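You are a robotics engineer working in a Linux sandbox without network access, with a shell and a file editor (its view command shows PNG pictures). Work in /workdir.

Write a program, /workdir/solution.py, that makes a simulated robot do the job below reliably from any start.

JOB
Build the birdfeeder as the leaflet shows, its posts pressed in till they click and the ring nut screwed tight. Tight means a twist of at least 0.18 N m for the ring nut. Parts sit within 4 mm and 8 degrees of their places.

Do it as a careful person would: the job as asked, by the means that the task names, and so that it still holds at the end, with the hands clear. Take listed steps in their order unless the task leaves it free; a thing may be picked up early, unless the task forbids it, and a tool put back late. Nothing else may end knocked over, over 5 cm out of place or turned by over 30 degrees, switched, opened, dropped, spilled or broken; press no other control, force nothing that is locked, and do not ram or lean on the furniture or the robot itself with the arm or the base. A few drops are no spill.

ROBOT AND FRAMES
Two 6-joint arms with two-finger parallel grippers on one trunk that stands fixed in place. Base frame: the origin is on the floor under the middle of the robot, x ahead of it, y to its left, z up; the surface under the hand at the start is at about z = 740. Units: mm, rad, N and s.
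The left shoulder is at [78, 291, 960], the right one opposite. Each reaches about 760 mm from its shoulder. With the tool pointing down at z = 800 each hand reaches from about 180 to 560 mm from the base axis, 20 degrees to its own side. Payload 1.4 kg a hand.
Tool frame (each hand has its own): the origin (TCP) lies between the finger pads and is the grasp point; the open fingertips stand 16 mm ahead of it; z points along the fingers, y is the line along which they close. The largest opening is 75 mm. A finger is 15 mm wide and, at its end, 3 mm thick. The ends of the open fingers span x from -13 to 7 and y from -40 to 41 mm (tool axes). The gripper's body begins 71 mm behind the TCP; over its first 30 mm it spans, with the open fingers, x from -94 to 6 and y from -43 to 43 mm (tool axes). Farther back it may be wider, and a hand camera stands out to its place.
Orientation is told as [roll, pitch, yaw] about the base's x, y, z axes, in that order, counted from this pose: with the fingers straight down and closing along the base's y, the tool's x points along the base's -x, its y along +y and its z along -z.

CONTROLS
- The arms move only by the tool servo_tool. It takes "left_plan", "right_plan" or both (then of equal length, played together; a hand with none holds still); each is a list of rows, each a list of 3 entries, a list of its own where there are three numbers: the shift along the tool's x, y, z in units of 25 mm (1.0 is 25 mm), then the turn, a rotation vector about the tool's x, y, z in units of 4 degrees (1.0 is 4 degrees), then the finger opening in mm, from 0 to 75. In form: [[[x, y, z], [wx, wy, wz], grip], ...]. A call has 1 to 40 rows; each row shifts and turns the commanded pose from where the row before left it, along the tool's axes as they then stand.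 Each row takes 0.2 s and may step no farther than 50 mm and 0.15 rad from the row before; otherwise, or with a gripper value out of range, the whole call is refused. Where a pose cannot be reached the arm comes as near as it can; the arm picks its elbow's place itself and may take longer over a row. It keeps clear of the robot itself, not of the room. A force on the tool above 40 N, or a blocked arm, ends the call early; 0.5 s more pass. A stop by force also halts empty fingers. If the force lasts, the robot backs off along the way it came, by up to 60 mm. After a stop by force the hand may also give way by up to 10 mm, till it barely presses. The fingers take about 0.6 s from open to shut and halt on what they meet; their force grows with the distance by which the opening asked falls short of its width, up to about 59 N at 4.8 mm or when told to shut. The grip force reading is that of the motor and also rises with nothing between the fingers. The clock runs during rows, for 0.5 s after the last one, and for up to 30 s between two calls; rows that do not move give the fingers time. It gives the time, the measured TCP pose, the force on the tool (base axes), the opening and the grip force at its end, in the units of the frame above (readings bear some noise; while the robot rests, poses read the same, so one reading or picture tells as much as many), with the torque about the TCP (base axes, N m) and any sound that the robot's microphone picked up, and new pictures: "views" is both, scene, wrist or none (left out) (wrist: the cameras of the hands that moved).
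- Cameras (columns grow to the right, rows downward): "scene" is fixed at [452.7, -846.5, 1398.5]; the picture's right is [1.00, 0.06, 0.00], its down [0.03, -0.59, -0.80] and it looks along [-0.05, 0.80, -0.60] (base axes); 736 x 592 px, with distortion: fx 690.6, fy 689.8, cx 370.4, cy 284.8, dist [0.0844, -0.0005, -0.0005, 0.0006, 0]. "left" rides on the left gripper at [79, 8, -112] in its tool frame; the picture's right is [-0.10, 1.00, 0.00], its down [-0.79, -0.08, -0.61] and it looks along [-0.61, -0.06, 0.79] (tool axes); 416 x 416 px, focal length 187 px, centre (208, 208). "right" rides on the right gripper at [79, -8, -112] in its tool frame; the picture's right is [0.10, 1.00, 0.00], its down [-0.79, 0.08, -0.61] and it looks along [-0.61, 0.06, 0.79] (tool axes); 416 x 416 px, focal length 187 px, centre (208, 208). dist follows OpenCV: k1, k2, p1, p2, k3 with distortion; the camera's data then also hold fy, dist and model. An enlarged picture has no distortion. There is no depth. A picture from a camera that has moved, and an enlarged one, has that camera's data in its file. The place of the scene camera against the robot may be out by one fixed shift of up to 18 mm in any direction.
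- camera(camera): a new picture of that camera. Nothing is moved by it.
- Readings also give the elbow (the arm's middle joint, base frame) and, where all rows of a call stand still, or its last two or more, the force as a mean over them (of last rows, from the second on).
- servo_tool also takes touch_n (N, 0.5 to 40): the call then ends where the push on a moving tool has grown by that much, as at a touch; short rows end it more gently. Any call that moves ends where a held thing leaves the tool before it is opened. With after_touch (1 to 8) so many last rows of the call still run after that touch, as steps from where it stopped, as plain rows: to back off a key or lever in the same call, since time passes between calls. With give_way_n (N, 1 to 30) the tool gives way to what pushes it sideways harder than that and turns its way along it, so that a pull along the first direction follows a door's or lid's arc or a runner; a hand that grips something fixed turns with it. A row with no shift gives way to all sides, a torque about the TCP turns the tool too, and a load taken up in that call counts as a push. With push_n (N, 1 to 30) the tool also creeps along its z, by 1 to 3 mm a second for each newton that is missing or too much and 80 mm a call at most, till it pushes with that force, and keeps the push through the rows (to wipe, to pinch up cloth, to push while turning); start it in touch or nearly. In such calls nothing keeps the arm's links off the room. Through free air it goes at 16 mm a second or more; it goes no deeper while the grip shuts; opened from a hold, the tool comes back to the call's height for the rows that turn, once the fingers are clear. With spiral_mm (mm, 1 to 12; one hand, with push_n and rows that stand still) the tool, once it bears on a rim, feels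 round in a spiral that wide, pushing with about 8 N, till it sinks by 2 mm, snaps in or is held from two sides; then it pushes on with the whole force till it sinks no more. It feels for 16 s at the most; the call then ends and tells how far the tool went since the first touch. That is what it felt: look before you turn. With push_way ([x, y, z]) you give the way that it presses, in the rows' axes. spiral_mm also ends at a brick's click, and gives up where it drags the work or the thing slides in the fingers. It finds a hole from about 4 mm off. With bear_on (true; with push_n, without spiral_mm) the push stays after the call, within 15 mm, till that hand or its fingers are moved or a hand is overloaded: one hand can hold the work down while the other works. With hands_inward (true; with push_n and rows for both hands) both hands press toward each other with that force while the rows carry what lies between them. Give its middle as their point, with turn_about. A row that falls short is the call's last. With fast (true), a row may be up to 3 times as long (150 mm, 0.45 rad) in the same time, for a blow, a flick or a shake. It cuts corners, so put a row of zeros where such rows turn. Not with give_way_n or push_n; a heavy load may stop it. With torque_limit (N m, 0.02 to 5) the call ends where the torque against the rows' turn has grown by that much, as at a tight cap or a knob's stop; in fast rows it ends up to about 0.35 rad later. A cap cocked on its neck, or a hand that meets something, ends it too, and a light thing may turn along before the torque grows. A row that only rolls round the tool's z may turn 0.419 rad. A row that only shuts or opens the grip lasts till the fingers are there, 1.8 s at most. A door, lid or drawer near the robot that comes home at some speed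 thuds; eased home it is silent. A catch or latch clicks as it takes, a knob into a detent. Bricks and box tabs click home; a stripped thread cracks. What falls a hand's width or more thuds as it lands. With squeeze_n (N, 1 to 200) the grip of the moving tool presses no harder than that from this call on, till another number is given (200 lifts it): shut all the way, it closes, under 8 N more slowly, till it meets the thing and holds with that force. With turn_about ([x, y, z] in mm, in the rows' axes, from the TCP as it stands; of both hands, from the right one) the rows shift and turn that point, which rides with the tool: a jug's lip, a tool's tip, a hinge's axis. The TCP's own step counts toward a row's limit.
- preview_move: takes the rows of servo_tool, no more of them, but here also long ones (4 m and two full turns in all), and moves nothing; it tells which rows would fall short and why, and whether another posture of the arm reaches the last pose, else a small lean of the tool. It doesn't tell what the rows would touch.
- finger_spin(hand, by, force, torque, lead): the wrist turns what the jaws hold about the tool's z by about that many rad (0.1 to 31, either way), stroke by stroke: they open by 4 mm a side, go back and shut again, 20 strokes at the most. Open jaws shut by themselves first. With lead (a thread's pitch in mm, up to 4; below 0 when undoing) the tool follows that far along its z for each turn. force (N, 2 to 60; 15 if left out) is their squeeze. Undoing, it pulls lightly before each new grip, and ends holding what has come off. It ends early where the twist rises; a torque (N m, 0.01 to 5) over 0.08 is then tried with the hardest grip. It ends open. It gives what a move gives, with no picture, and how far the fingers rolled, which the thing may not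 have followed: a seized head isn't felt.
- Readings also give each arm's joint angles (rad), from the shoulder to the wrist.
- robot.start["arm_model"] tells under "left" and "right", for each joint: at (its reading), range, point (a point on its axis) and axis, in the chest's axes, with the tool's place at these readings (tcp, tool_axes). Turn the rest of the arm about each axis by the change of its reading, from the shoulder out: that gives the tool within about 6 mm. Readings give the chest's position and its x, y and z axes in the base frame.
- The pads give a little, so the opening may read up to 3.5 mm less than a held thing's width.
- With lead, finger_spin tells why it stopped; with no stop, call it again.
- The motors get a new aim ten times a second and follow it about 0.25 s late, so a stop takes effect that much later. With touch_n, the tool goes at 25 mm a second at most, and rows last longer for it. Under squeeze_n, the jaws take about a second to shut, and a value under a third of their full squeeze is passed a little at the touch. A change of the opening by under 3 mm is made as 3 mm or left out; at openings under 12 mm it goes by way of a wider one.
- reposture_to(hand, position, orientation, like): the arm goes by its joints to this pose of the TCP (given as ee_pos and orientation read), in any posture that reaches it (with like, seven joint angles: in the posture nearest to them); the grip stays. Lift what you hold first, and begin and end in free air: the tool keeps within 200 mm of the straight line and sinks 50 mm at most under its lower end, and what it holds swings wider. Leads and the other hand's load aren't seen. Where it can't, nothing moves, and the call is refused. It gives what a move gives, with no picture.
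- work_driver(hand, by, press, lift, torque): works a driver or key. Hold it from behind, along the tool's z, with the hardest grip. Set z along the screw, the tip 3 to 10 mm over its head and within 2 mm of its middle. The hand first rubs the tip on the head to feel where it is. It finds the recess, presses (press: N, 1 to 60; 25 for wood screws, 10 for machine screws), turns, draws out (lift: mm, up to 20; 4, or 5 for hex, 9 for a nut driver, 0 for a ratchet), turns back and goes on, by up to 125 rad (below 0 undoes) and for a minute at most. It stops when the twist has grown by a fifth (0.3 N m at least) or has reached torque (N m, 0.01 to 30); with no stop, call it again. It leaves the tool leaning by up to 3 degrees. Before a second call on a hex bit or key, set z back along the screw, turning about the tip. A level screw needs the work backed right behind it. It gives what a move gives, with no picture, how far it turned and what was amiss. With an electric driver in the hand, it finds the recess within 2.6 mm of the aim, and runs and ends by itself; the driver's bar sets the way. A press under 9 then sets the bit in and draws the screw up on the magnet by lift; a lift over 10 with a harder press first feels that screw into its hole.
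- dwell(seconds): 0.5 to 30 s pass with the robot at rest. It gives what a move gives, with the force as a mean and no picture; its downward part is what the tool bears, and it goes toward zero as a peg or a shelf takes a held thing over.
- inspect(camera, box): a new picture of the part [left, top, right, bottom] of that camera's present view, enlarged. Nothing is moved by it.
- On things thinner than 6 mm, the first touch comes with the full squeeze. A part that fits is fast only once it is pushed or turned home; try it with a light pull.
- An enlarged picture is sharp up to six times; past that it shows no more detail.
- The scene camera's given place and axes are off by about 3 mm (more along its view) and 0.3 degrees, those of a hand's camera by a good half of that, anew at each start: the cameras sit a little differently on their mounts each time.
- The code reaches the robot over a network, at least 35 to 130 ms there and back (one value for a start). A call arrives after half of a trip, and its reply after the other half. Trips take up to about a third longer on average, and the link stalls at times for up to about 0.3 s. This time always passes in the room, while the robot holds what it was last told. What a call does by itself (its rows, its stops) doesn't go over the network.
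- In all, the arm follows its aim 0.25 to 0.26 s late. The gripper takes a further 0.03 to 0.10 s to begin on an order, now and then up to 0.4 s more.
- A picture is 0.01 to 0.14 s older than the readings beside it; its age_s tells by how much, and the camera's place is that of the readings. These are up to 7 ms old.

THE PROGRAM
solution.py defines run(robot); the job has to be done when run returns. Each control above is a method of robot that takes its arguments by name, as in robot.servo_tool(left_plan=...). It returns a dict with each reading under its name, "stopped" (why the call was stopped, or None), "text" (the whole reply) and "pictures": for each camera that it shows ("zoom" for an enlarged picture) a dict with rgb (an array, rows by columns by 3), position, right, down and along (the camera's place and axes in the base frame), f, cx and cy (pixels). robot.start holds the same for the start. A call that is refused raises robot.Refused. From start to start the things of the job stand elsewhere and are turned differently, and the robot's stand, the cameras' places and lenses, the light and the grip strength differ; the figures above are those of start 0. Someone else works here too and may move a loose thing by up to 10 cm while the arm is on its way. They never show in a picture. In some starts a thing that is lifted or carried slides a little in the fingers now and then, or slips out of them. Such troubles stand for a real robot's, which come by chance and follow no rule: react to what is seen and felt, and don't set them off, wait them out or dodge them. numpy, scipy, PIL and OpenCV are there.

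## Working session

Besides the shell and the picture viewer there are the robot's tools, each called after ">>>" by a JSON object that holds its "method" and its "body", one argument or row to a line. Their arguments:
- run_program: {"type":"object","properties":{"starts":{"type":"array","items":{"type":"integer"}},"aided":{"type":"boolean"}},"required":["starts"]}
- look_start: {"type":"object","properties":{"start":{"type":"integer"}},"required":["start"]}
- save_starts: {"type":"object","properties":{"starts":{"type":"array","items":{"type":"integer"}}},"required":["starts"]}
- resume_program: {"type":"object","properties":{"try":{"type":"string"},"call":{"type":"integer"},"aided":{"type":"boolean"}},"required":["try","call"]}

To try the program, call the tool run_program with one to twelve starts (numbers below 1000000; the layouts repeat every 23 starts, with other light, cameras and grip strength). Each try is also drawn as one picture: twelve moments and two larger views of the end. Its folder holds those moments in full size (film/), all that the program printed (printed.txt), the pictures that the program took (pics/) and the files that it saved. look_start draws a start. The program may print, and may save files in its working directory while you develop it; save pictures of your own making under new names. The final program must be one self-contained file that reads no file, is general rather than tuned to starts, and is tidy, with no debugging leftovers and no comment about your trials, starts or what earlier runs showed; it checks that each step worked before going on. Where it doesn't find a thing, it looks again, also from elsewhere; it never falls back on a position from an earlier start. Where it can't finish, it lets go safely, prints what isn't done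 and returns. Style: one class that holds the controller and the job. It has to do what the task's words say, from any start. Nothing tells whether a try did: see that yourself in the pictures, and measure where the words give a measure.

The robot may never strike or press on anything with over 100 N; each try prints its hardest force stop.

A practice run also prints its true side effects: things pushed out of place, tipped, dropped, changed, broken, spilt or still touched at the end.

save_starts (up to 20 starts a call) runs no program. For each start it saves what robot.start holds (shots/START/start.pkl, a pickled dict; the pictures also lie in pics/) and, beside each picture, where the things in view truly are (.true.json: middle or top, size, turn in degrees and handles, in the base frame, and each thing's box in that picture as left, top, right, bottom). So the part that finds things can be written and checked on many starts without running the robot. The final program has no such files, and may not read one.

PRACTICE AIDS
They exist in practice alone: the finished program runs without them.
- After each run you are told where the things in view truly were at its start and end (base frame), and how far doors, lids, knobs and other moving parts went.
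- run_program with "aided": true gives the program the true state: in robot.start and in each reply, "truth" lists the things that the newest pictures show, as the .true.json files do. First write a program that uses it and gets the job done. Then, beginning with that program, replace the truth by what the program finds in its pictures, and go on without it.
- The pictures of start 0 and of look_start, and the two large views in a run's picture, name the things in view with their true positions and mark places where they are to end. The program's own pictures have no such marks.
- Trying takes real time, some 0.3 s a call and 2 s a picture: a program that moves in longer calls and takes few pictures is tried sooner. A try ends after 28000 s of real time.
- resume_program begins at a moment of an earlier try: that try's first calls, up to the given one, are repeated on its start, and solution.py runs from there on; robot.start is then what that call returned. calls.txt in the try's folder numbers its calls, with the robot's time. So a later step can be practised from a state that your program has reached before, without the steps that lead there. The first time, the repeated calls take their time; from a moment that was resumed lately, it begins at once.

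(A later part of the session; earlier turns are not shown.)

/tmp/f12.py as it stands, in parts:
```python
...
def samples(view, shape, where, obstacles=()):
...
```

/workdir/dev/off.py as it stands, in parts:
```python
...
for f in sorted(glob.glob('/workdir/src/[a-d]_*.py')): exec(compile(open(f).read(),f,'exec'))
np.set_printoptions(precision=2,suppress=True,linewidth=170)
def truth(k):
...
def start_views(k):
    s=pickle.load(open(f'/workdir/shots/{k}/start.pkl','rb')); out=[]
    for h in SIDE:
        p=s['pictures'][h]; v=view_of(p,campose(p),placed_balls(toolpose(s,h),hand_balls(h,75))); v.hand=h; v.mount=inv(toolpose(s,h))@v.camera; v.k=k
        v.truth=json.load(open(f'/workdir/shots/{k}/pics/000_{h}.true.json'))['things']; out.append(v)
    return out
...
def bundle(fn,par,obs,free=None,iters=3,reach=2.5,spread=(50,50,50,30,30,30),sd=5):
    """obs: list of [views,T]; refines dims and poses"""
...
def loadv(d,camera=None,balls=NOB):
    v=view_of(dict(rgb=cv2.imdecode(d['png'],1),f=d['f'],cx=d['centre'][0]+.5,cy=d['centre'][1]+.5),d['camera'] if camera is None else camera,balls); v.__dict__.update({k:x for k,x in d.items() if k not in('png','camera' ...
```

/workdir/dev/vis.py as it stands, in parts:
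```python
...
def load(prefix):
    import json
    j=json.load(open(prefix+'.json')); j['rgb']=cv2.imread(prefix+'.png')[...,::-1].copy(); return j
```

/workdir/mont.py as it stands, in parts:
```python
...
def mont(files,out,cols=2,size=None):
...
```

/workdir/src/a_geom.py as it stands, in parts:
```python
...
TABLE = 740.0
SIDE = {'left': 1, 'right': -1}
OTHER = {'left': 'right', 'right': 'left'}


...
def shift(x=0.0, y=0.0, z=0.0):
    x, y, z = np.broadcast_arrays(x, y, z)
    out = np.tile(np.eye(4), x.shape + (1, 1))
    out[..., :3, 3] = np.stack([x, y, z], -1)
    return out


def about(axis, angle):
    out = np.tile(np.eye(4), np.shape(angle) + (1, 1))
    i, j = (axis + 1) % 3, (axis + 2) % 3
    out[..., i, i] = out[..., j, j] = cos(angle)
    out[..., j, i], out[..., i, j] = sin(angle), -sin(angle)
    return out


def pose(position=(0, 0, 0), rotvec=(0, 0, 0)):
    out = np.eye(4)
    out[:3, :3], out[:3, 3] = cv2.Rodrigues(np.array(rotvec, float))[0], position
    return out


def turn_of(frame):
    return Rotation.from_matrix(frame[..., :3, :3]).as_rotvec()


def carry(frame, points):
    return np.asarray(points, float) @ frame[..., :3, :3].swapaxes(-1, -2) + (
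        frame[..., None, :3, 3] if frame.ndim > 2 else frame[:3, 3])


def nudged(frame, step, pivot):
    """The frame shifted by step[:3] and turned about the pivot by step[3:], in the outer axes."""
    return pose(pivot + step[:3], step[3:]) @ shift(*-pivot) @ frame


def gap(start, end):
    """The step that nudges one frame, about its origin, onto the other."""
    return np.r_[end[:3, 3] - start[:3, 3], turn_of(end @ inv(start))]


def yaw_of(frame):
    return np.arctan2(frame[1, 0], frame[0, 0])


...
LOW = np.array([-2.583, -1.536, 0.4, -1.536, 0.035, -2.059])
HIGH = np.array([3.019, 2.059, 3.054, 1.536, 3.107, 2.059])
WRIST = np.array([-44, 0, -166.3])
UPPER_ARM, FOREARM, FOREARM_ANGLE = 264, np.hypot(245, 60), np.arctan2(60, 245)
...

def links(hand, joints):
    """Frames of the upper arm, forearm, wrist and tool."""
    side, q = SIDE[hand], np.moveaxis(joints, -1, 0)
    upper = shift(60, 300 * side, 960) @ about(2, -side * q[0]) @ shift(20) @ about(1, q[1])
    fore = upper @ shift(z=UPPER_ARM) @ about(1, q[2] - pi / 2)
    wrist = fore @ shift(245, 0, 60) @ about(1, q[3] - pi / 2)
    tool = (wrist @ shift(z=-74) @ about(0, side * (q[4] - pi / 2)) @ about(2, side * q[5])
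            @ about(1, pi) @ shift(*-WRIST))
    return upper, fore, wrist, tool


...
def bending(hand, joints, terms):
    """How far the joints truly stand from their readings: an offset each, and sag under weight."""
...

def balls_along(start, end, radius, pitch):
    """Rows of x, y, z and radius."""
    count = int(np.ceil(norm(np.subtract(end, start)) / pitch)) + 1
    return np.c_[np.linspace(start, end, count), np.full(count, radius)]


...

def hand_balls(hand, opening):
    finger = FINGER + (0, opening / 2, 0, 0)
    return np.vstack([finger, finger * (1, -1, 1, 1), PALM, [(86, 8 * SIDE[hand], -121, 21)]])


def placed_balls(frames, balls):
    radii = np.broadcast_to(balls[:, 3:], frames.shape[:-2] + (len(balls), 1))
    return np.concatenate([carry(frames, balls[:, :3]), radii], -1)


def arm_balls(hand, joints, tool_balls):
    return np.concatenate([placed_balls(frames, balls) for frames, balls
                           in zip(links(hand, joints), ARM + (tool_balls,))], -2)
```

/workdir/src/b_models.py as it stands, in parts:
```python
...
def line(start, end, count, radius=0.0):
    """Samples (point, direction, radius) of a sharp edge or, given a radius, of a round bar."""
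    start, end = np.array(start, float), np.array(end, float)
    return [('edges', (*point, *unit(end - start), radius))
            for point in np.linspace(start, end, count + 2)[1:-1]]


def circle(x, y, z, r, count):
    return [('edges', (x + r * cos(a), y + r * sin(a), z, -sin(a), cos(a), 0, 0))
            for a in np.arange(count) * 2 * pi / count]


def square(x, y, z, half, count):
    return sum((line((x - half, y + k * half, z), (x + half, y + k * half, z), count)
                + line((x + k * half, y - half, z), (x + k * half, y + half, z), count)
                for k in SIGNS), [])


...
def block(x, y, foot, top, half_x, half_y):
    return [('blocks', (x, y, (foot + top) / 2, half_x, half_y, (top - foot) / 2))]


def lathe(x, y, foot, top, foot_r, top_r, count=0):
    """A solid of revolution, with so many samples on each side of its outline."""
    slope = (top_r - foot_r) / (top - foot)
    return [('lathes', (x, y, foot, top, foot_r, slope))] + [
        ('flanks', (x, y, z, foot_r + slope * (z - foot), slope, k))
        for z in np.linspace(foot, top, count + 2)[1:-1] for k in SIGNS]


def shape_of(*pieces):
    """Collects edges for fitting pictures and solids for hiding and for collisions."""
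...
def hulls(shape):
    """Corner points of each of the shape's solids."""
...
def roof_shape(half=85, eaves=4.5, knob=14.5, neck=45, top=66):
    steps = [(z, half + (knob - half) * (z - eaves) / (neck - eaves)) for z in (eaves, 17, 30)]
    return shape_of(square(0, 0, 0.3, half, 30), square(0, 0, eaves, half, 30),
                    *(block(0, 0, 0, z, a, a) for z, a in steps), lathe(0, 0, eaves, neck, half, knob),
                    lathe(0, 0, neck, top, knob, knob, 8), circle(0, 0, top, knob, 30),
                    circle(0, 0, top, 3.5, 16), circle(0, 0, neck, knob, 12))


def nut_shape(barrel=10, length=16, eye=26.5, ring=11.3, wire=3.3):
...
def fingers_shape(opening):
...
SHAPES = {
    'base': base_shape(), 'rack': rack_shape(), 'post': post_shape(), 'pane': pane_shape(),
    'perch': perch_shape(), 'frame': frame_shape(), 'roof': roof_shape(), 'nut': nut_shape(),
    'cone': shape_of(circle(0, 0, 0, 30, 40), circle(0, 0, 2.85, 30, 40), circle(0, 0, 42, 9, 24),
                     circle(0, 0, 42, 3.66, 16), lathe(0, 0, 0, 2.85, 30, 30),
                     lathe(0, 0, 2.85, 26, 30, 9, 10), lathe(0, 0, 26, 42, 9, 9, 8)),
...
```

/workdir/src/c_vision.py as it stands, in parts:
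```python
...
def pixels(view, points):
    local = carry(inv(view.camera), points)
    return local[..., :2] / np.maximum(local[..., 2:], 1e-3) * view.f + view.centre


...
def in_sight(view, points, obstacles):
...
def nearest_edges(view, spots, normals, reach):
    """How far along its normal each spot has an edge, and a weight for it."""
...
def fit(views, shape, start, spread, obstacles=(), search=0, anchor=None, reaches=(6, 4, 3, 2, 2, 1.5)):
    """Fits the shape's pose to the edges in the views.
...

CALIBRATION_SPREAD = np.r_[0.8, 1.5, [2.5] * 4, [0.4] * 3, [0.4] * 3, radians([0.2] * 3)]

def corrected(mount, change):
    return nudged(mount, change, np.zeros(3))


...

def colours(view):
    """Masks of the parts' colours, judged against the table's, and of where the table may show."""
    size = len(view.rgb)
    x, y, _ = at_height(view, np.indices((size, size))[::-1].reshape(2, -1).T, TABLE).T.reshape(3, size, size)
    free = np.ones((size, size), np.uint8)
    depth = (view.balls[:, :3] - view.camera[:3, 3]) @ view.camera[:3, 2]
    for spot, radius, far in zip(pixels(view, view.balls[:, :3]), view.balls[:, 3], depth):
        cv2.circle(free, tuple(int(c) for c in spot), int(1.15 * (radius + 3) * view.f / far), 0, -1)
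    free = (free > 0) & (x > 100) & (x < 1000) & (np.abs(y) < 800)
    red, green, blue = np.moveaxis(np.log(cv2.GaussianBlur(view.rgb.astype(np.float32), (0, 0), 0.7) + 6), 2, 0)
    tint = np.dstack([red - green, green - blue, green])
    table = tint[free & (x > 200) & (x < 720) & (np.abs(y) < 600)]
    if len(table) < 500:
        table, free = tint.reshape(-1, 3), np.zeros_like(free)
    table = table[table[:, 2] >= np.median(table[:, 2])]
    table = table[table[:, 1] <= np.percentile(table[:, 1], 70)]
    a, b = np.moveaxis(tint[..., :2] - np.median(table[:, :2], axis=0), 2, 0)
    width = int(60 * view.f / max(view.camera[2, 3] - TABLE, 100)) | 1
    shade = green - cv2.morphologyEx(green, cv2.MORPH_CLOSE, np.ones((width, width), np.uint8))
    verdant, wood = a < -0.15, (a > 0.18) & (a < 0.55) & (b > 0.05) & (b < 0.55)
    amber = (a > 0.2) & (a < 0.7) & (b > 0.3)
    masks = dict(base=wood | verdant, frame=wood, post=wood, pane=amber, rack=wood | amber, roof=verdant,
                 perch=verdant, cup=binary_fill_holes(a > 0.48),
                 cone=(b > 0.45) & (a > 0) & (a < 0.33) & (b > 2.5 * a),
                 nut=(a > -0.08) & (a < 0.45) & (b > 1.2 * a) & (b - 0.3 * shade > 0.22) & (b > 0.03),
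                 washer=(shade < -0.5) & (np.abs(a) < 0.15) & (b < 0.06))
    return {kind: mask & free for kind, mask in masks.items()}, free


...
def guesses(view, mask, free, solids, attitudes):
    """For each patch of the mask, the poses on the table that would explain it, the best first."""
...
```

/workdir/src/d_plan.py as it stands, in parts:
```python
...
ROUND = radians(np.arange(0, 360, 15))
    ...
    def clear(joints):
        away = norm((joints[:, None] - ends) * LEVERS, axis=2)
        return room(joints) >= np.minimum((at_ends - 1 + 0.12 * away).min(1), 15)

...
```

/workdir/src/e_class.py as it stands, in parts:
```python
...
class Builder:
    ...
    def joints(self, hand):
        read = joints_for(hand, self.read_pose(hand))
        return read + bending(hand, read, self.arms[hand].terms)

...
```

```bash
cd /workdir && cat > /tmp/f13.py <<'E'
exec(open('/workdir/dev/off.py').read())
C=pickle.load(open('/tmp/cams0.pkl','rb'))
def fk(hand,q,g):
    side=SIDE[hand]
    upper = shift(60+g['bx'], 300 * side+g['by'], 960+g['bz'])@about(0,radians(g['rx']))@about(1,radians(g['ry'])) @ about(2, -side * q[0]) @ shift(20+g['l0']) @ about(1, q[1])
    fore = upper @ shift(z=UPPER_ARM+g['l1']) @ about(1, q[2] - pi / 2)
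    wrist = fore @ shift(245+g['l2'], 0, 60) @ about(1, q[3] - pi / 2)
    T=(wrist @ shift(z=-74-g['l3']) @ about(0, side * (q[4] - pi / 2)) @ about(2, side * q[5]) @ about(1, pi) @ shift(*-WRIST))
    T=T@pose([g['t%d'%i] for i in range(3)],radians([g['t%d'%i] for i in range(3,6)]))
    return nudged(T,np.r_[0,0,0,radians([g['w%d'%i] for i in range(3)])],T[:3,3])
N=lambda p,n:[p+str(i) for i in range(n)]
names=['bx','by','bz','rx','ry','l0','l1','l2','l3']+N('o',6)+['s1','s2','s3']+N('k',6)+N('m',6)+N('t',6)+N('w',3)
def go(h,free,show=False):
    rows=[c for c in C if c[0]==h]; E=[]
    def res(x):
        g=dict.fromkeys(names,0.); g.update(zip(free,x)); out=[]; E.clear()
        for _,read,cam,m,info in rows:
            q=read+bending(h,read,np.array([g[k] for k in names[9:18]]))+np.array([g['k%d'%i] for i in range(6)])*radians(read-[0,0,1.7,0.7,1.57,0])
            c=fk(h,q,g)@corrected(m,np.array([g['m%d'%i] for i in range(6)])*[1,1,1,pi/180,pi/180,pi/180])
            e=gap(cam,c); cov=inv(info)+np.diag(np.r_[[.2]*3,[.001]*3]**2); out.append(np.linalg.solve(np.linalg.cholesky(cov),e)); E.append(np.r_[e[:3],np.degrees(e[3:])])
        return np.r_[np.concatenate(out),np.array([v/(.5 if k[0]=='m' else 20) for k,v in zip(free,x)])]
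    r=least_squares(res,np.zeros(len(free)),loss='soft_l1',f_scale=2); sd=np.sqrt(np.diag(inv(r.jac.T@r.jac)))
    print(h,'cost %.0f'%r.cost,' '.join('%s=%.2f(%.1f)'%a for a in zip(free,r.x,sd) if a[0][0]!='m'))
    if show: print(np.array(E))
B=names[9:18]+N('m',6); b=['bx','by','bz']
for h in SIDE:
    go(h,B+N('t',6)); go(h,B+N('w',3)); go(h,B+b+N('w',3)); go(h,B+b+N('t',6));  go(h,B+b+['rx','ry'],True)
E
OMP_NUM_THREADS=1 python3 /tmp/f13.py
```

```text
left cost 548 o0=0.47(0.1) o1=-2.85(0.1) o2=2.18(0.4) o3=-3.24(0.1) o4=-0.74(0.0) o5=-0.06(12.2) s1=0.23(0.0) s2=-0.12(0.1) s3=0.62(0.2) t0=3.53(0.6) t1=-0.58(10.1) t2=-3.30(0.7) t3=-0.43(0.5) t4=-0.05(0.5) t5=0.48(12.2)
left cost 517 o0=0.52(0.1) o1=-2.77(0.1) o2=3.04(0.4) o3=-3.22(0.1) o4=-0.98(0.1) o5=-0.60(0.4) s1=0.23(0.0) s2=-0.31(0.1) s3=0.85(0.1) w0=0.48(0.1) w1=-0.37(0.1) w2=0.78(0.2)
left cost 193 o0=-0.54(0.1) o1=0.14(0.2) o2=0.35(0.3) o3=-2.58(0.1) o4=-1.07(0.1) o5=-1.35(0.5) s1=0.05(0.0) s2=-0.19(0.1) s3=0.57(0.1) bx=-13.90(0.4) by=-1.76(0.5) bz=1.41(0.8) w0=0.30(0.1) w1=-0.88(0.1) w2=-0.02(0.1)
left cost 249 o0=-0.42(0.1) o1=-0.10(0.1) o2=0.76(0.3) o3=-3.25(0.1) o4=-0.77(0.0) o5=-0.87(12.4) s1=0.05(0.0) s2=-0.21(0.1) s3=0.84(0.1) bx=-14.44(0.5) by=-1.14(0.6) bz=3.38(1.0) t0=0.88(0.6) t1=0.62(9.7) t2=2.42(0.8) t3=-0.05(0.5) t4=-0.11(0.5) t5=0.38(12.4)
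left cost 169 o0=-0.40(0.1) o1=0.48(0.1) o2=0.47(0.3) o3=-3.11(0.1) o4=-0.91(0.1) o5=-1.22(0.4) s1=0.05(0.0) s2=-0.14(0.1) s3=0.54(0.1) bx=-14.27(0.4) by=-1.23(0.4) bz=-0.73(0.7) rx=0.09(0.1) ry=-1.06(0.1)
[[  0.65  -0.16  -0.03   0.01   0.11  -0.25]
 [-10.4   -3.71  -5.02   0.28  -1.55  -0.1 ]
 [ -0.78   0.25  -0.85   0.08  -0.12   0.07]
 [  0.97  -1.59   0.22   0.07   0.18  -0.03]
 [  0.32   0.47  -0.15  -0.08  -0.03   0.08]
 [  0.08   0.04   0.13  -0.06   0.06   0.02]
 [ -0.09   0.21   0.2    0.    -0.17  -0.05]
 [  0.06   0.04  -0.01   0.13   0.02   0.13]
 [  0.03   0.05  -0.11  -0.07  -0.07   0.08]
 [ -7.17   2.14   4.38   0.36   0.17   1.35]
 [ -0.72  -0.25  -0.59  -0.08   0.02  -0.21]
 [ -0.46   0.47   0.01  -0.15  -0.26  -0.2 ]]
right cost 184 o0=-0.11(0.0) o1=-0.78(0.1) o2=0.25(0.4) o3=-0.55(0.1) o4=-0.31(0.0) o5=-1.56(12.4) s1=0.05(0.0) s2=0.07(0.1) s3=0.52(0.1) t0=-0.02(0.6) t1=-0.60(9.6) t2=2.19(0.6) t3=-0.20(0.5) t4=0.07(0.5) t5=-1.10(12.4)
right cost 130 o0=-0.16(0.0) o1=-0.19(0.1) o2=0.30(0.4) o3=-0.12(0.1) o4=-0.73(0.1) o5=-2.71(0.4) s1=0.03(0.0) s2=0.00(0.1) s3=0.21(0.1) w0=-0.16(0.1) w1=-0.75(0.1) w2=0.04(0.1)
right cost 114 o0=-0.36(0.1) o1=-0.65(0.2) o2=0.52(0.4) o3=-0.17(0.1) o4=-0.78(0.1) o5=-2.72(0.5) s1=0.05(0.0) s2=0.02(0.1) s3=0.22(0.1) bx=0.19(0.5) by=2.24(0.5) bz=-0.96(0.9) w0=-0.29(0.1) w1=-0.75(0.1) w2=0.26(0.2)
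right cost 167 o0=-0.13(0.1) o1=-1.27(0.2) o2=0.69(0.4) o3=-0.50(0.1) o4=-0.33(0.0) o5=-1.53(12.4) s1=0.08(0.0) s2=0.05(0.1) s3=0.40(0.1) bx=1.64(0.5) by=1.61(0.4) bz=-0.89(1.2) t0=0.09(0.7) t1=-0.46(9.6) t2=1.01(0.8) t3=-0.16(0.5) t4=0.07(0.5) t5=-1.16(12.4)
right cost 122 o0=-0.15(0.1) o1=-0.66(0.2) o2=0.91(0.4) o3=-0.38(0.1) o4=-0.58(0.1) o5=-2.56(0.4) s1=0.06(0.0) s2=-0.05(0.1) s3=0.29(0.1) bx=0.60(0.5) by=1.19(0.5) bz=-2.25(0.9) rx=-0.14(0.1) ry=-0.55(0.1)
[[  2.24  -0.42   1.1   -0.14   0.37   0.2 ]
 [ -6.36 -10.71 -11.95   2.35  -1.75   0.47]
 [  0.93  -0.9    0.35  -0.06   0.07   0.15]
 [ -0.46  -0.53  -1.58   0.08  -0.05   0.23]
 [ -0.78   0.72  -0.8    0.09  -0.13  -0.1 ]
 [ -0.33   0.23  -0.53  -0.04  -0.14  -0.37]
 [  0.25  -0.04   0.45  -0.07   0.2   -0.13]
 [  0.54  -0.34  -0.07   0.09  -0.     0.05]
 [ -0.98   0.91   0.13   0.01  -0.02   0.18]
 [ -0.84   0.62  -0.04   0.04  -0.05  -0.28]
 [  0.35   0.04  -0.1   -0.06   0.21  -0.14]
 [  0.11  -0.31   0.62  -0.01  -0.03  -0.04]]
```

```bash
cd /workdir && python3 - <<'E'
s=open('src/a_geom.py').read()
a=s.index('def links(hand, joints):'); b=s.index('def balls_along')
s=s[:a]+'''def arm_model(side, values=np.zeros(14)):
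    """An arm's errors: how far its root is shifted and leans, its joints' offsets, and their sag."""
    root = shift(60, 300 * side, 960) @ pose(values[:3], (*radians(values[3:5]), 0))
    return Record(side=side, root=root, offsets=radians(values[5:11]), sag=radians(values[11:14]))


def bending(model, joints):
    """How far the joints truly stand from their readings."""
    upper, fore, hand = np.moveaxis(np.cumsum(joints[..., 1:4], -1), -1, 0)
    at_wrist = 1.7 * sin(hand) - 0.4 * cos(hand)
    at_elbow = at_wrist + 4.4 * sin(fore) - 1.1 * cos(fore)
    out = np.zeros_like(joints) + model.offsets
    out[..., 1:4] += model.sag * np.stack([at_elbow + 7.9 * sin(upper), at_elbow, at_wrist], -1)
    return out


def links(model, joints):
    """Frames of the upper arm, forearm, wrist and tool for these joint readings."""
    side, q = model.side, np.moveaxis(joints + bending(model, joints), -1, 0)
    upper = model.root @ about(2, -side * q[0]) @ shift(20) @ about(1, q[1])
    fore = upper @ shift(z=UPPER_ARM) @ about(1, q[2] - pi / 2)
    wrist = fore @ shift(245, 0, 60) @ about(1, q[3] - pi / 2)
    tool = (wrist @ shift(z=-74) @ about(0, side * (q[4] - pi / 2)) @ about(2, side * q[5])
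            @ about(1, pi) @ shift(*-WRIST))
    return upper, fore, wrist, tool


def joints_for(model, tool):
    """Joint readings for tool poses; the elbow comes out straight where they are too far off."""
    side, tool = model.side, inv(model.root) @ tool
    x, y, z = np.moveaxis((tool @ shift(*WRIST))[..., :3, 3], -1, 0)
    heading = np.arctan2(y, x)
    m = about(2, -heading) @ tool @ about(1, pi)
    pitch = np.arctan2(m[..., 0, 2], m[..., 2, 2])
    out, up = np.hypot(x, y) - 20 + 74 * sin(pitch), z + 74 * cos(pitch)
    bend = np.arccos(np.clip((out ** 2 + up ** 2 - UPPER_ARM ** 2 - FOREARM ** 2)
                             / (2 * UPPER_ARM * FOREARM), -1, 1))
    shoulder = np.arctan2(out, up) - np.arctan2(FOREARM * sin(bend), UPPER_ARM + FOREARM * cos(bend))
    elbow = bend + FOREARM_ANGLE
    true = np.stack([-side * heading, shoulder, elbow, pitch + pi - shoulder - elbow,
                     pi / 2 - side * np.arcsin(np.clip(m[..., 1, 2], -1, 1)),
                     side * np.arctan2(m[..., 1, 0], m[..., 1, 1])], -1)
    return true - bending(model, true - bending(model, true))


def leeway(joints):
    return np.minimum(joints - LOW, HIGH - joints).min(-1)


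'''+s[b:]
s=s.replace('def hand_balls(hand, opening):','def hand_balls(side, opening):').replace('8 * SIDE[hand], -121','8 * side, -121')
s=s.replace('def arm_balls(hand, joints','def arm_balls(model, joints').replace('zip(links(hand, joints)','zip(links(model, joints)')
s=s.replace("SIDE = {'left': 1, 'right': -1}\nOTHER = {'left': 'right', 'right': 'left'}\n","")
open('src/a_geom.py','w').write(s)

s=open('src/c_vision.py').read()
a=s.index('CALIBRATION_SPREAD'); b=s.index('def colours')
s=s[:a]+'''CALIBRATION_SPREAD = np.r_[[12] * 3, [0.7] * 2, 0.8, 1, 1, [2.5] * 3, 0.1, 0.15, 0.5, [0.4] * 3, radians([0.2] * 3)]


def calibration(side, mount, sightings, base):
    """The arm model, camera mount and base pose that explain the sightings, and each one's miss in mm.

    A sighting is the joint readings and the base's pose as the camera saw it there.
    """
    reads, seen = (np.array(column) for column in zip(*sightings))
    as_read = links(arm_model(side), reads)[3]

    def unpacked(values):
        x, y, yaw = values[20:]
        return arm_model(side, values), nudged(mount, values[14:20], np.zeros(3)), shift(x, y, TABLE) @ about(2, yaw)

    def misses(values):
        model, camera, where = unpacked(values)
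        tools = links(model, reads)[3]
        error = where @ inv(tools @ camera @ seen)
        middle = (tools[..., 3] + where[:, 3])[..., None] / 2
        return np.c_[(error @ middle - middle)[:, :3, 0], turn_of(error) * 200], (tools - as_read)[:, :3, 3].mean(0)

    def costs(values):
        miss, drift = misses(values)
        return np.r_[miss.ravel() / 0.5, drift / 4, values[:20] / CALIBRATION_SPREAD]

    values = least_squares(costs, np.r_[np.zeros(20), base[:2, 3], yaw_of(base)], method='lm').x
    return *unpacked(values), np.abs(misses(values)[0]).max(1)


'''+s[b:]
open('src/c_vision.py','w').write(s)
s=open('src/d_plan.py').read()
s=s.replace('hand_balls(hand,','hand_balls(model.side,').replace('(hand,','(model,')
open('src/d_plan.py','w').write(s)
s=open('dev/off.py').read()
s=s.replace("np.set_printoptions","SIDE={'left':1,'right':-1}\nnp.set_printoptions",1).replace("hand_balls(h,75)","hand_balls(SIDE[h],75)")
open('dev/off.py','w').write(s)
E
cat > /tmp/f10.py <<'E'
exec(open('/workdir/dev/off.py').read())
D=pickle.load(open('/workdir/runs/010_start0/data.pkl','rb')); CAL={}
for h in SIDE:
    d=[d for d in D['V'] if d['tag']=='fingers' and d['hand']==h][1]; v=loadv(d,d['mount'])
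    r=fit([v],fingers_shape(d['width']),np.eye(4),(3,3,3,.15,.15,.15),search=14,anchor=(0,0,0)); mount=inv(r.pose)@d['mount']; print(h,r.quality,r.pose[:3,3])
    base=shift(452,157,740)@about(2,-pi/2); model=arm_model(SIDE[h]); m=mount; S=[]; worst=0; ims=[]
    for d in D['V']:
        if d['tag']=='base' and d['hand']==h:
            tool=links(model,d['read'])[3]; v=loadv(d,tool@m,placed_balls(tool,hand_balls(SIDE[h],75)))
            t0=time.time(); r=fit([v],SHAPES['base'],base,(20,20,20,4,4,4),search=40,reaches=(12,8,6,4,3,2,2,1.5)); e=gap(base,r.pose)
            if r.quality>.5: S.append((d['read'],inv(v.camera)@r.pose)); model,m,base,worst=calibration(SIDE[h],mount,S,base)
            print('q%.2f'%r.quality,r.count,np.r_[e[:3],np.degrees(e[3:])],worst.max().round(1),base[:2,3],'%.1f'%np.degrees(yaw_of(base)),'%.2fs'%(time.time()-t0))
    print(model.root[:3,3],np.degrees(turn_of(model.root)),np.degrees(model.offsets),np.degrees(model.sag),gap(mount,m))
    model.root=shift(452,157,740)@about(2,-pi/2)@inv(base)@model.root; CAL[h]=(model,m)
    for hh,read,cam,_,_ in pickle.load(open('/tmp/cams0.pkl','rb'))[:16]:
        if hh==h and read[4]>1.4 and read[4]<1.7: e=gap(cam,links(model,read)[3]@m); print('  check',np.r_[e[:3],np.degrees(e[3:])])
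pickle.dump(CAL,open('/tmp/cal0.pkl','wb'))
E
OMP_NUM_THREADS=1 python3 /tmp/f10.py
```

```text
left 0.9295774647887324 [ 2.91 -1.11 -1.  ]
q0.98 586 [-11.26  12.69  -7.37   1.15   3.02   0.8 ] 0.0 [454.61 163.96] -89.6 0.08s
q0.98 523 [ 0.4  -1.92 -1.88 -0.18  0.19  0.01] 0.2 [454.91 161.42] -90.5 0.08s
q0.96 564 [ 0.1  -1.86  1.09 -0.14 -0.07 -0.05] 0.3 [456.02 162.17] -90.5 0.08s
q0.94 533 [ 0.47  0.43 -0.34  0.11 -0.08  0.13] 0.3 [456.36 162.23] -90.3 0.08s
q0.94 646 [-0.86  0.96 -0.38  0.31  0.16 -0.02] 0.4 [455.74 160.81] -90.4 0.08s
q0.95 668 [-1.91 -1.94  1.03 -0.06  0.28 -0.02] 0.8 [454.93 159.35] -90.5 0.08s
q0.98 632 [ 0.17 -1.58 -0.07 -0.08  0.15 -0.18] 0.9 [455.26 159.45] -90.6 0.08s
q0.88 622 [ 0.83 -1.91  0.53 -0.19 -0.03 -0.07] 0.9 [456.04 160.01] -90.5 0.09s
[ 51.54 304.94 958.91] [ 0.43 -0.69  0.  ] [-0.02  0.07  0.23 -3.05 -1.06 -1.02] [ 0.04 -0.09  0.38] [-0.23  0.01  0.1  -0.   -0.   -0.  ]
  check [ 0.29 -2.8   1.32  0.45  0.01 -0.15]
  check [-11.03  -5.74  -3.78   0.7   -1.72  -0.03]
  check [-0.98 -0.54 -1.19  0.16 -0.18  0.14]
  check [ 0.95 -2.45  0.21  0.12  0.22  0.08]
  check [-0.17  0.15 -0.4  -0.08 -0.04  0.16]
  check [-0.07 -0.38 -0.69  0.15 -0.08  0.17]
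  check [-0.13 -0.76 -0.45  0.09  0.03 -0.09]
right 0.9315068493150684 [ 0.98 -1.42  0.98]
q0.94 664 [ 2.4   2.08  5.16  1.48  0.38 -2.31] 0.0 [455.13 154.12] -92.0 0.08s
q0.92 657 [-1.34  1.49 -0.42  0.4   0.3  -0.24] 0.4 [452.58 157.58] -90.9 0.09s
q0.90 654 [-0.87 -0.22 -0.61 -0.23  0.51  0.02] 0.7 [451.9  158.31] -90.4 0.09s
q0.91 662 [ 0.21 -0.82 -2.09 -0.15  0.19  0.14] 0.7 [451.42 158.12] -90.2 0.08s
q0.91 659 [-1.7   1.81 -0.56  0.02 -0.02  0.26] 1.1 [451.66 158.2 ] -90.3 0.09s
q0.88 624 [ 1.41 -0.16  0.6   0.07 -0.04 -0.21] 1.1 [451.68 158.32] -90.2 0.08s
q0.95 675 [-0.68 -0.73 -0.01 -0.08  0.18  0.1 ] 1.1 [451.83 158.11] -90.3 0.09s
q0.80 567 [ 0.58 -0.67  0.45 -0.05 -0.02 -0.02] 1.2 [451.81 157.75] -90.3 0.09s
[  60.17 -299.42  959.22] [-0.27 -0.23  0.  ] [ 0.01 -0.21  0.35 -0.31 -0.52 -2.35] [0.02 0.01 0.07] [-0.33  0.37  0.11  0.    0.   -0.  ]
  check [ 7.28 -2.23  2.81 -0.57  0.68  0.49]
  check [ -1.48 -11.31 -11.12   1.93  -1.63   0.67]
  check [ 3.6  -0.89  0.63 -0.34  0.11  0.35]
  check [ 2.18 -1.16 -0.57 -0.33  0.1   0.52]
```

```bash
cd /workdir && cat > /tmp/f14.py <<'E'
exec(open('/workdir/dev/off.py').read())
D=pickle.load(open('/workdir/runs/010_start0/data.pkl','rb')); CAL=pickle.load(open('/tmp/cal0.pkl','rb'))
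W=[(k,p) for k,p in D['W'] if k!='base']; V=[]
for d in D['V']:
    if d['tag'] in('half','base'):
        h=d['hand']; model,m=CAL[h]; tool=links(model,d['read'])[3]; V.append(loadv(d,tool@m,placed_balls(tool,hand_balls(SIDE[h],d['width']))))
def obs_for(kind,minq=.5,minn=40,spread=(6,6,3,1,1,3),search=12):
    out=[]
    for k,p in W:
        if k!=kind: continue
        others=[(SHAPES[kk],pp) for kk,pp in W if pp is not p and not (kk=='rack' and kind in('post','pane'))]
        for v in V:
            r=fit([v],SHAPES[k],p,spread,others,search=search,reaches=(8,6,4,3,2,2))
            if r.count>minn and r.quality>minq: out.append([[v],r.pose,r.quality,r.count])
    return out
def crop(v,sh,T,size=380):
    uv=pixels(v,carry(T,np.vstack(hulls(sh)))); c=(uv.min(0)+uv.max(0))/2; half=min(np.ptp(uv,axis=0).max()/2+8,400); s=size/2/half
    M=np.array([[s,0,size/2-s*c[0]],[0,s,size/2-s*c[1]]]); im=cv2.warpAffine(v.rgb[...,::-1],M,(size,size),flags=cv2.INTER_CUBIC)
    P,uv,n=samples(v,sh,T); d,w=nearest_edges(v,uv,n,2)
    for p,dd,ww in zip(uv*s+M[:,2],d,w): cv2.circle(im,tuple(np.round(p*16).astype(int).tolist()),14,(255,255,0) if abs(dd)<1.2 and ww>0.2 else (255,0,255),-1,cv2.LINE_AA,4)
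    return im
if __name__=='__main__' and len(sys.argv)>1:
    ims=[]
    for kind in sys.argv[1:]:
        o=obs_for(kind,.3); o.sort(key=lambda o:-o[3]); print(kind,[(round(x[2],2),x[3]) for x in o[:8]])
        ims+=[crop(x[0][0],SHAPES[kind],x[1]) for x in o[:4]]
    mont(ims,'/tmp/m.png',4)
E
OMP_NUM_THREADS=1 python3 /tmp/f14.py rack roof perch post
```

```text
rack [(np.float64(0.96), np.int64(118)), (np.float64(0.99), np.int64(102)), (np.float64(0.91), np.int64(93)), (np.float64(0.93), np.int64(90)), (np.float64(0.96), np.int64(70)), (np.float64(1.0), np.int64(69)), (np.float64(0.98), np.int64(65)), (np.float64(1.0), np.int64(64))]
roof [(np.float64(0.89), np.int64(180)), (np.float64(0.65), np.int64(156)), (np.float64(0.8), np.int64(135)), (np.float64(0.58), np.int64(115)), (np.float64(0.66), np.int64(112)), (np.float64(0.57), np.int64(111)), (np.float64(0.56), np.int64(111)), (np.float64(0.78), np.int64(108))]
perch [(np.float64(0.85), np.int64(105)), (np.float64(0.81), np.int64(101)), (np.float64(0.98), np.int64(93)), (np.float64(0.88), np.int64(90)), (np.float64(0.87), np.int64(89)), (np.float64(0.73), np.int64(89)), (np.float64(0.9), np.int64(89)), (np.float64(0.87), np.int64(89))]
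post [(np.float64(0.9), np.int64(161)), (np.float64(0.92), np.int64(150)), (np.float64(0.83), np.int64(148)), (np.float64(0.79), np.int64(141)), (np.float64(0.9), np.int64(141)), (np.float64(0.88), np.int64(141)), (np.float64(0.77), np.int64(138)), (np.float64(0.84), np.int64(138))]
```

View /tmp/m.png

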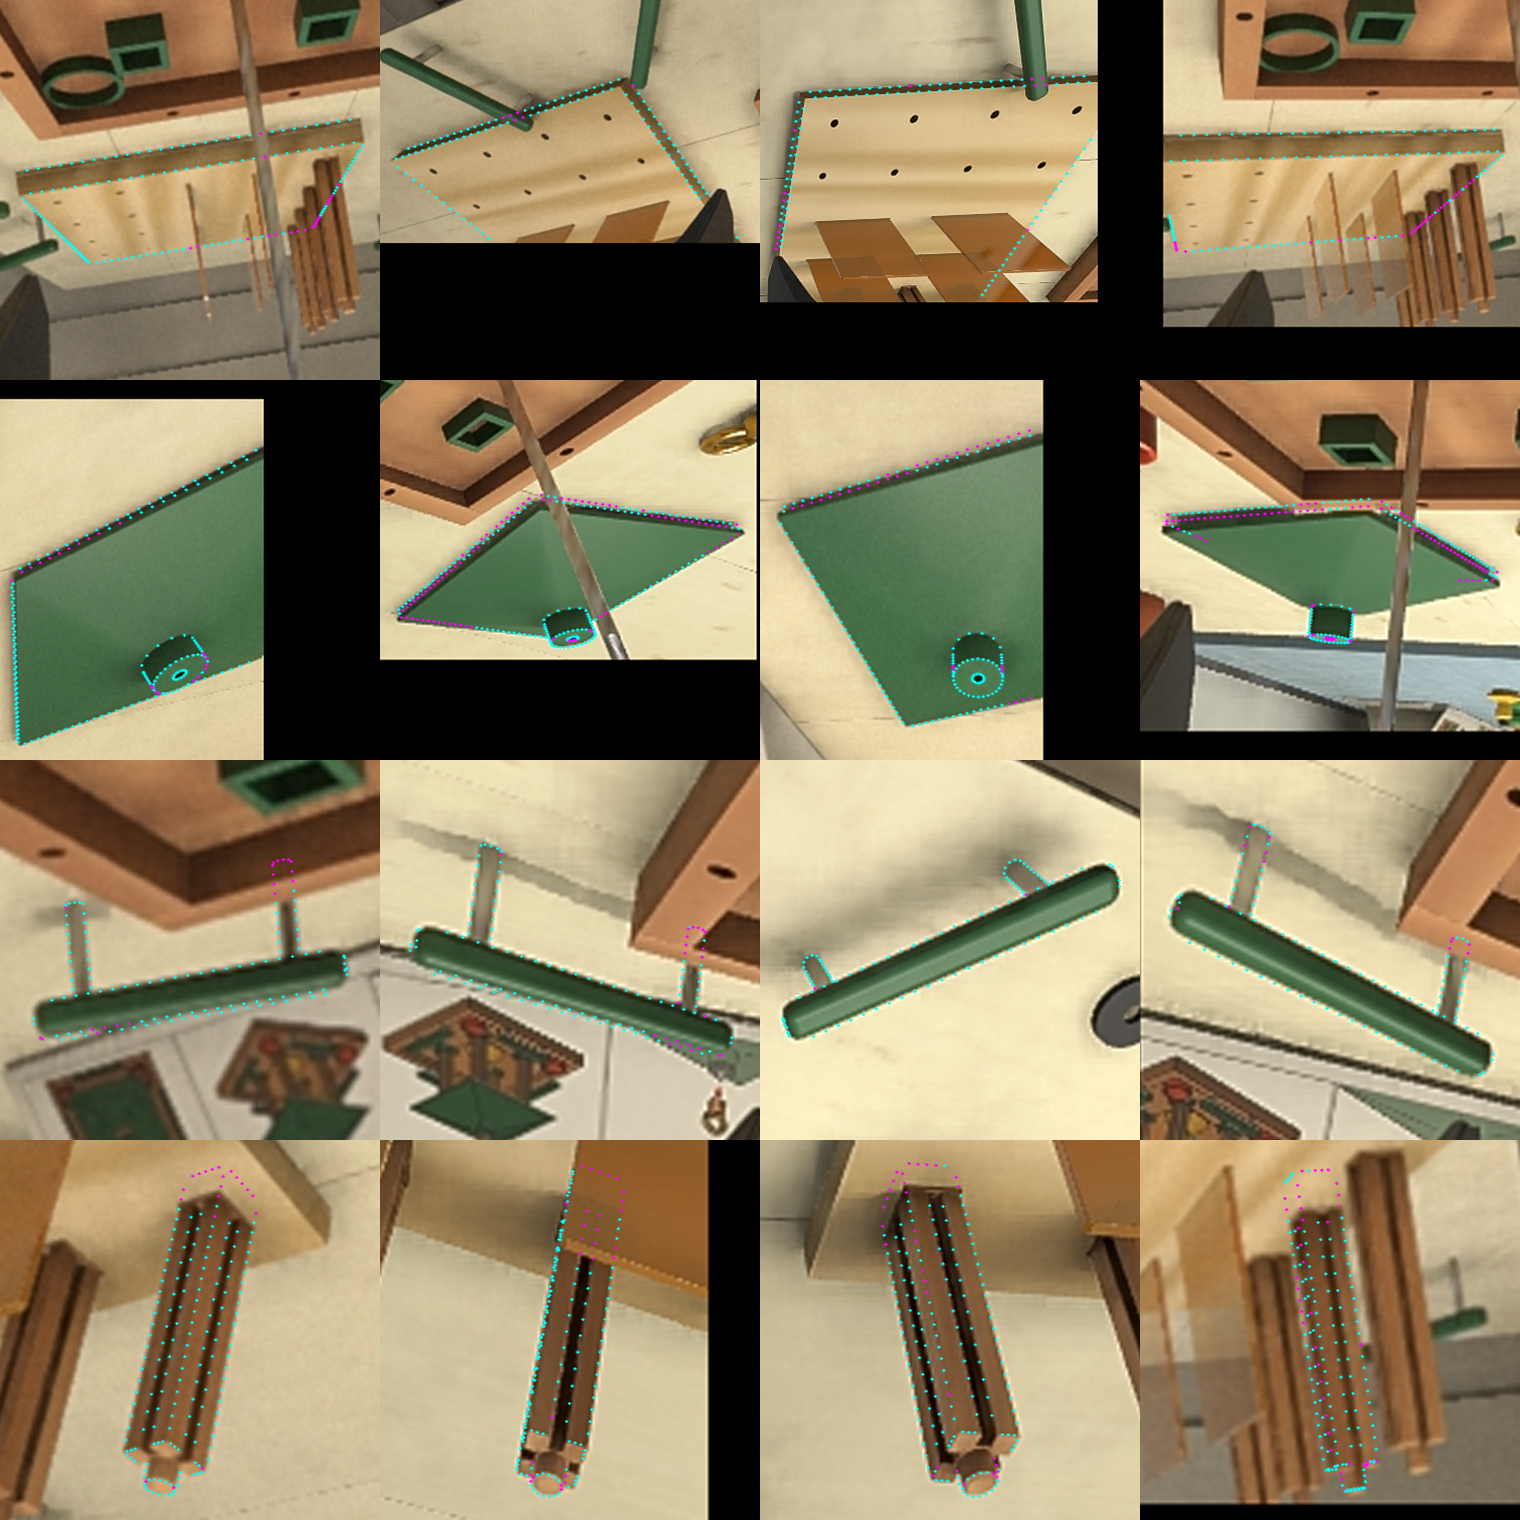

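```bash
cd /workdir && cat > /tmp/f15.py <<'E'
__name__='x'; exec(open('/tmp/f14.py').read())
rack=[p for k,p in W if k=='rack'][0]
# orthophoto of the rack top
ims=[]
for v in V:
    if v.tag=='half' and in_sight(v,carry(rack,[(-180,0,18)]),()).all() or (v.tag=='half' and in_sight(v,carry(rack,[(0,-130,18),(0,130,18)]),()).any()):
        X,Y=np.meshgrid(np.arange(-270,70),np.arange(-190,190)); uv=pixels(v,carry(rack,np.c_[X.ravel(),Y.ravel(),np.full(X.size,18)])).reshape(X.shape+(2,)).astype(np.float32)
        im=cv2.remap(v.rgb[...,::-1],uv,None,cv2.INTER_LINEAR)
        for x in range(-250,70,50): cv2.line(im,(x+270,0),(x+270,380),(255,0,0) if x else (0,0,255),1)
        for y in range(-150,190,50): cv2.line(im,(0,y+190),(340,y+190),(255,0,0) if y else (0,0,255),1)
        ims.append(im)
mont(ims[:8],'/tmp/m.png',4)
def roof_fn(half,eaves,knob,neck,top): return roof_shape(half,eaves,knob,neck,top)
o=[x[:2] for x in obs_for('roof',.5,60)]; bundle(roof_fn,dict(half=84,eaves=4.5,knob=14.5,neck=45,top=66),o,iters=5,reach=4,spread=(6,6,1.5,.4,.4,3))
o=[x[:2] for x in obs_for('perch',.7,60)]; bundle(perch_shape,dict(half=52,thick=6,edge=3.0,bar=37,leg=3.0),o,iters=5,reach=3,spread=(6,6,1.,.4,.4,3))
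o=[x[:2] for x in obs_for('post',.7,100)]; bundle(post_shape,dict(half=8.9,groove=2.16),o,iters=3,reach=2,spread=(6,6,1.,.4,.4,3))
E
OMP_NUM_THREADS=1 python3 /tmp/f15.py; python3 -c "
import json,glob
for t in json.load(open('/workdir/shots/0/pics/000_scene.true.json'))['things']: print(t)" | cut -c1-220
```

```text
rms 0.38 in 0.79 half=87.25(0.08) eaves=0.33(0.04) knob=14.41(0.05) neck=42.78(0.17) top=62.78(0.09)
rms 0.25 in 0.92 half=52.13(0.15) thick=6.40(0.00) edge=6.40(0.01) bar=36.77(0.06) leg=2.82(0.02)
rms 0.24 in 0.77 half=8.78(0.01) groove=2.18(0.02)
{'name': 'birdfeeder base', 'centre': [435.0, 100.0, 851.0], 'size': [230.0, 230.0, 222.0], 'yaw': -90.0, 'tilt': 0, 'foot_top_z': [740.0, 962.0], 'box': [318, 145, 471, 315]}
{'name': 'seed cone', 'centre': [310.0, 356.0, 761.0], 'size': [60.0, 57.0, 42.0], 'yaw': 91.0, 'tilt': 0, 'foot_top_z': [740.0, 782.0], 'box': [322, 171, 352, 200]}
{'name': 'amber pane', 'centre': [468.0, -137.0, 798.0], 'size': [79.0, 3.0, 108.0], 'yaw': -91.0, 'tilt': 0, 'foot_top_z': [744.0, 852.0], 'box': [413, 288, 420, 381]}
{'name': 'bird perch', 'centre': [251.0, -178.0, 761.0], 'size': [104.0, 12.0, 43.0], 'yaw': -146.0, 'tilt': 0, 'foot_top_z': [740.0, 783.0]}
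{'name': 'amber pane', 'centre': [467.0, -261.0, 798.0], 'size': [79.0, 3.0, 108.0], 'yaw': -91.0, 'tilt': 0, 'foot_top_z': [744.0, 852.0], 'box': [411, 351, 419, 456]}
{'name': 'bird perch', 'centre': [589.0, 35.0, 761.0], 'size': [104.0, 12.0, 43.0], 'yaw': -104.0, 'tilt': 0, 'foot_top_z': [740.0, 783.0], 'box': [486, 257, 505, 311]}
{'name': 'amber pane', 'centre': [416.0, -137.0, 798.0], 'size': [79.0, 3.0, 108.0], 'yaw': -91.0, 'tilt': 0, 'foot_top_z': [744.0, 852.0], 'box': [375, 286, 381, 378]}
{'name': 'bird perch', 'centre': [252.0, 0.0, 761.0], 'size': [104.0, 12.0, 43.0], 'yaw': -43.0, 'tilt': 0, 'foot_top_z': [740.0, 783.0]}
{'name': 'amber pane', 'centre': [415.0, -261.0, 798.0], 'size': [79.0, 3.0, 108.0], 'yaw': -91.0, 'tilt': 0, 'foot_top_z': [744.0, 852.0], 'box': [367, 348, 375, 452]}
{'name': 'bird perch', 'centre': [654.0, -365.0, 761.0], 'size': [104.0, 12.0, 43.0], 'yaw': -112.0, 'tilt': 0, 'foot_top_z': [740.0, 783.0], 'box': [573, 463, 606, 553]}
{'name': 'jelly cup', 'centre': [609.0, 178.0, 753.0], 'size': [40.0, 38.0, 26.0], 'yaw': 144.0, 'tilt': 0, 'foot_top_z': [740.0, 766.0], 'box': [488, 228, 511, 253]}
{'name': 'jelly cup', 'centre': [259.0, 202.0, 753.0], 'size': [40.0, 38.0, 26.0], 'yaw': -123.0, 'tilt': 0, 'foot_top_z': [740.0, 766.0], 'box': [288, 215, 310, 238]}
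{'name': 'top frame', 'centre': [291.0, 491.0, 746.0], 'size': [118.0, 118.0, 12.0], 'yaw': -169.0, 'tilt': 0, 'foot_top_z': [740.0, 752.0], 'box': [305, 142, 365, 175]}
{'name': 'birdfeeder roof', 'centre': [606.0, 424.0, 773.0], 'size': [170.0, 170.0, 66.0], 'yaw': -77.0, 'tilt': 0, 'foot_top_z': [740.0, 806.0], 'box': [436, 146, 542, 202]}
{'name': 'roof washer', 'centre': [252.0, 98.0, 742.0], 'size': [26.0, 25.0, 5.0], 'yaw': 177.0, 'tilt': 0, 'foot_top_z': [740.0, 745.0]}
{'name': 'corner post', 'centre': [526.0, -95.0, 812.0], 'size': [18.0, 18.0, 136.0], 'yaw': -91.0, 'tilt': 0, 'foot_top_z': [744.0, 880.0], 'box': [450, 270, 470, 345]}
```

View /tmp/m.png

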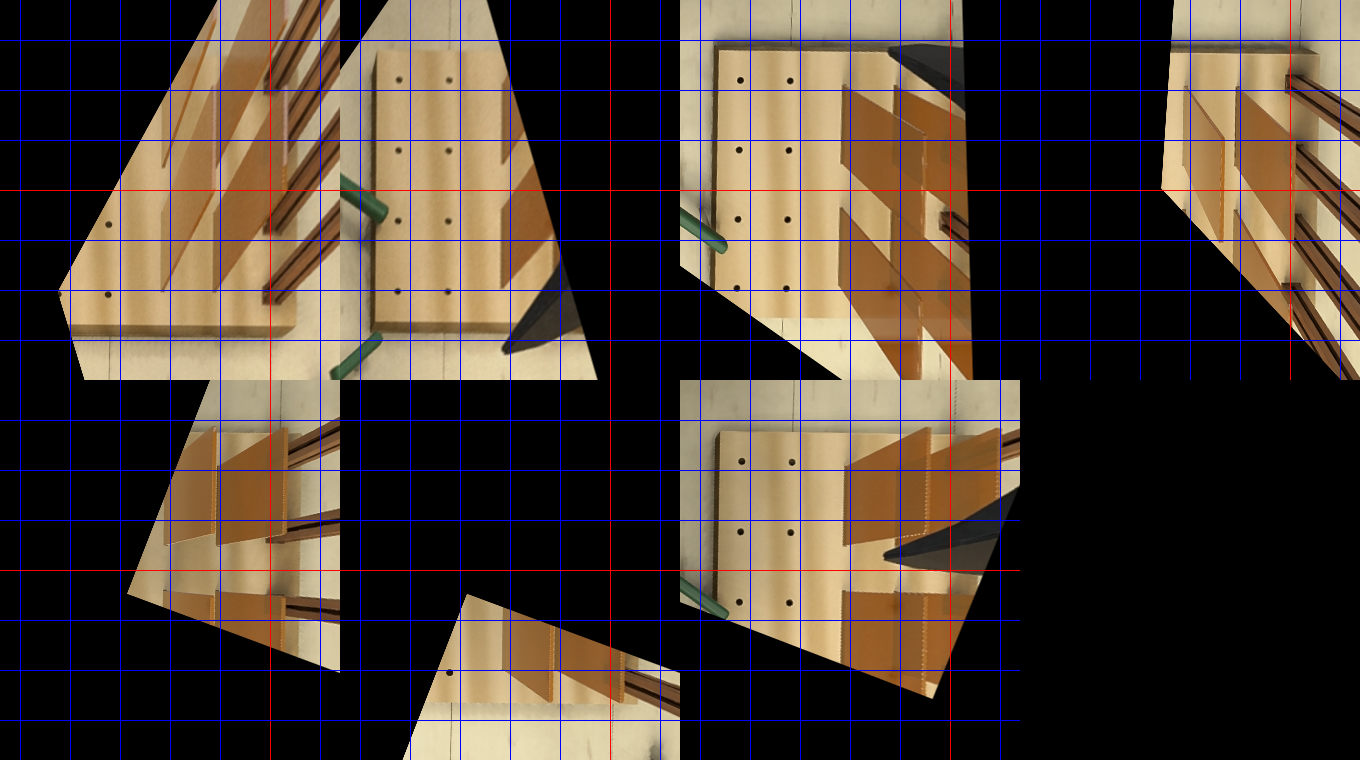

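```bash
cd /workdir && cat > /tmp/f15.py <<'E'
__name__='x'; exec(open('/tmp/f14.py').read())
def roof_fn(h0,z0,half,eaves,knob,neck,top=66):
    steps = [(z, half + (knob - half) * (z - eaves) / (neck - eaves)) for z in (eaves, 17, 30)]
    return shape_of(square(0, 0, z0, h0, 30), square(0, 0, eaves, half, 30),
                    *(block(0, 0, z0+.5, z, min(a,h0)-.3, min(a,h0)-.3) for z, a in steps), lathe(0, 0, eaves, neck, half-.5, knob),
                    lathe(0, 0, neck, top, knob, knob, 8), circle(0, 0, top, knob, 30),
                    circle(0, 0, top, 3.5, 16), circle(0, 0, neck, knob, 12))
par=dict(h0=85,z0=0.3,half=85,eaves=5,knob=14.5,neck=45)
SHAPES['roof']=roof_fn(**par)
o=[x[:2] for x in obs_for('roof',.5,60,spread=(6,6,1,.3,.3,3))]; print(len(o)); par=bundle(roof_fn,par,o,iters=4,reach=3,spread=(6,6,1.5,.4,.4,3))
ims=[crop(x[0][0],roof_fn(**par),x[1],480) for x in o[:4]]
o=[x[:2] for x in obs_for('perch',.7,60)]; bundle(perch_shape,dict(half=52,thick=6,edge=4.0,bar=37,leg=3.0),o,['edge','half'],iters=5,reach=3,spread=(6,6,1.,.4,.4,3))
# nut
nut=None; o=[]
for v in V:
    m,free=colours(v)
    G=guesses(v,m['nut'],free,hulls(SHAPES['nut']),[about(2,a)@shift(z=10)@about(0,pi/2) for a in ROUND])
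    for g in G[:2]:
        if norm(g[0].pose[:2,3]-(480,340))<60 and g[0].score>.3:
            r=max([fit([v],SHAPES['nut'],x.pose,(5,5,2,8,8,12),search=6,reaches=(8,6,4,3,2,2)) for x in g[:3]],key=lambda r:r.count); print(g[0].score,r.quality,r.count,r.pose[:3,3],r.pose[:3,2],r.pose[:3,0]); o.append([[v],r.pose])
par=bundle(nut_shape,dict(barrel=10, length=16, eye=26.5, ring=11.3, wire=3.3),o,iters=4,reach=2.5,spread=(6,6,2,8,8,8))
ims+=[crop(x[0][0],nut_shape(**par),x[1],480) for x in o[:4]]
mont(ims,'/tmp/m.png',4)
E
OMP_NUM_THREADS=1 python3 /tmp/f15.py
```

```text
10
rms 0.34 in 0.78 h0=86.35(0.11) z0=2.24(0.15) half=86.53(0.10) eaves=2.64(0.14) knob=14.61(0.05) neck=46.07(0.17)
rms 0.31 in 0.89 edge=6.13(0.01) half=52.58(0.06)
0.4402778744697571 0.6142857142857143 43 [461.05 358.6  751.53] [-0.96  0.25 -0.11] [-0.26 -0.97  0.04]
0.48611903190612793 0.6461538461538462 42 [445.68 380.7  749.26] [ 0.04 -1.    0.04] [ 0.99  0.03 -0.11]
0.48148423433303833 0.6440677966101694 38 [457.2  356.71 748.55] [-1.   -0.03  0.06] [ 0.03 -1.   -0.05]
0.7226744294166565 0.7821782178217822 79 [422.06 359.05 752.1 ] [ 1.   -0.03 -0.08] [0.03 1.   0.01]
0.7332368493080139 0.6736842105263158 64 [428.62 364.05 751.36] [ 0.92 -0.38 -0.06] [ 0.37  0.93 -0.05]
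rms 0.33 in 0.67 barrel=9.88(0.09) length=15.83(0.25) eye=26.51(0.23) ring=10.62(0.12) wire=3.55(0.09)
```

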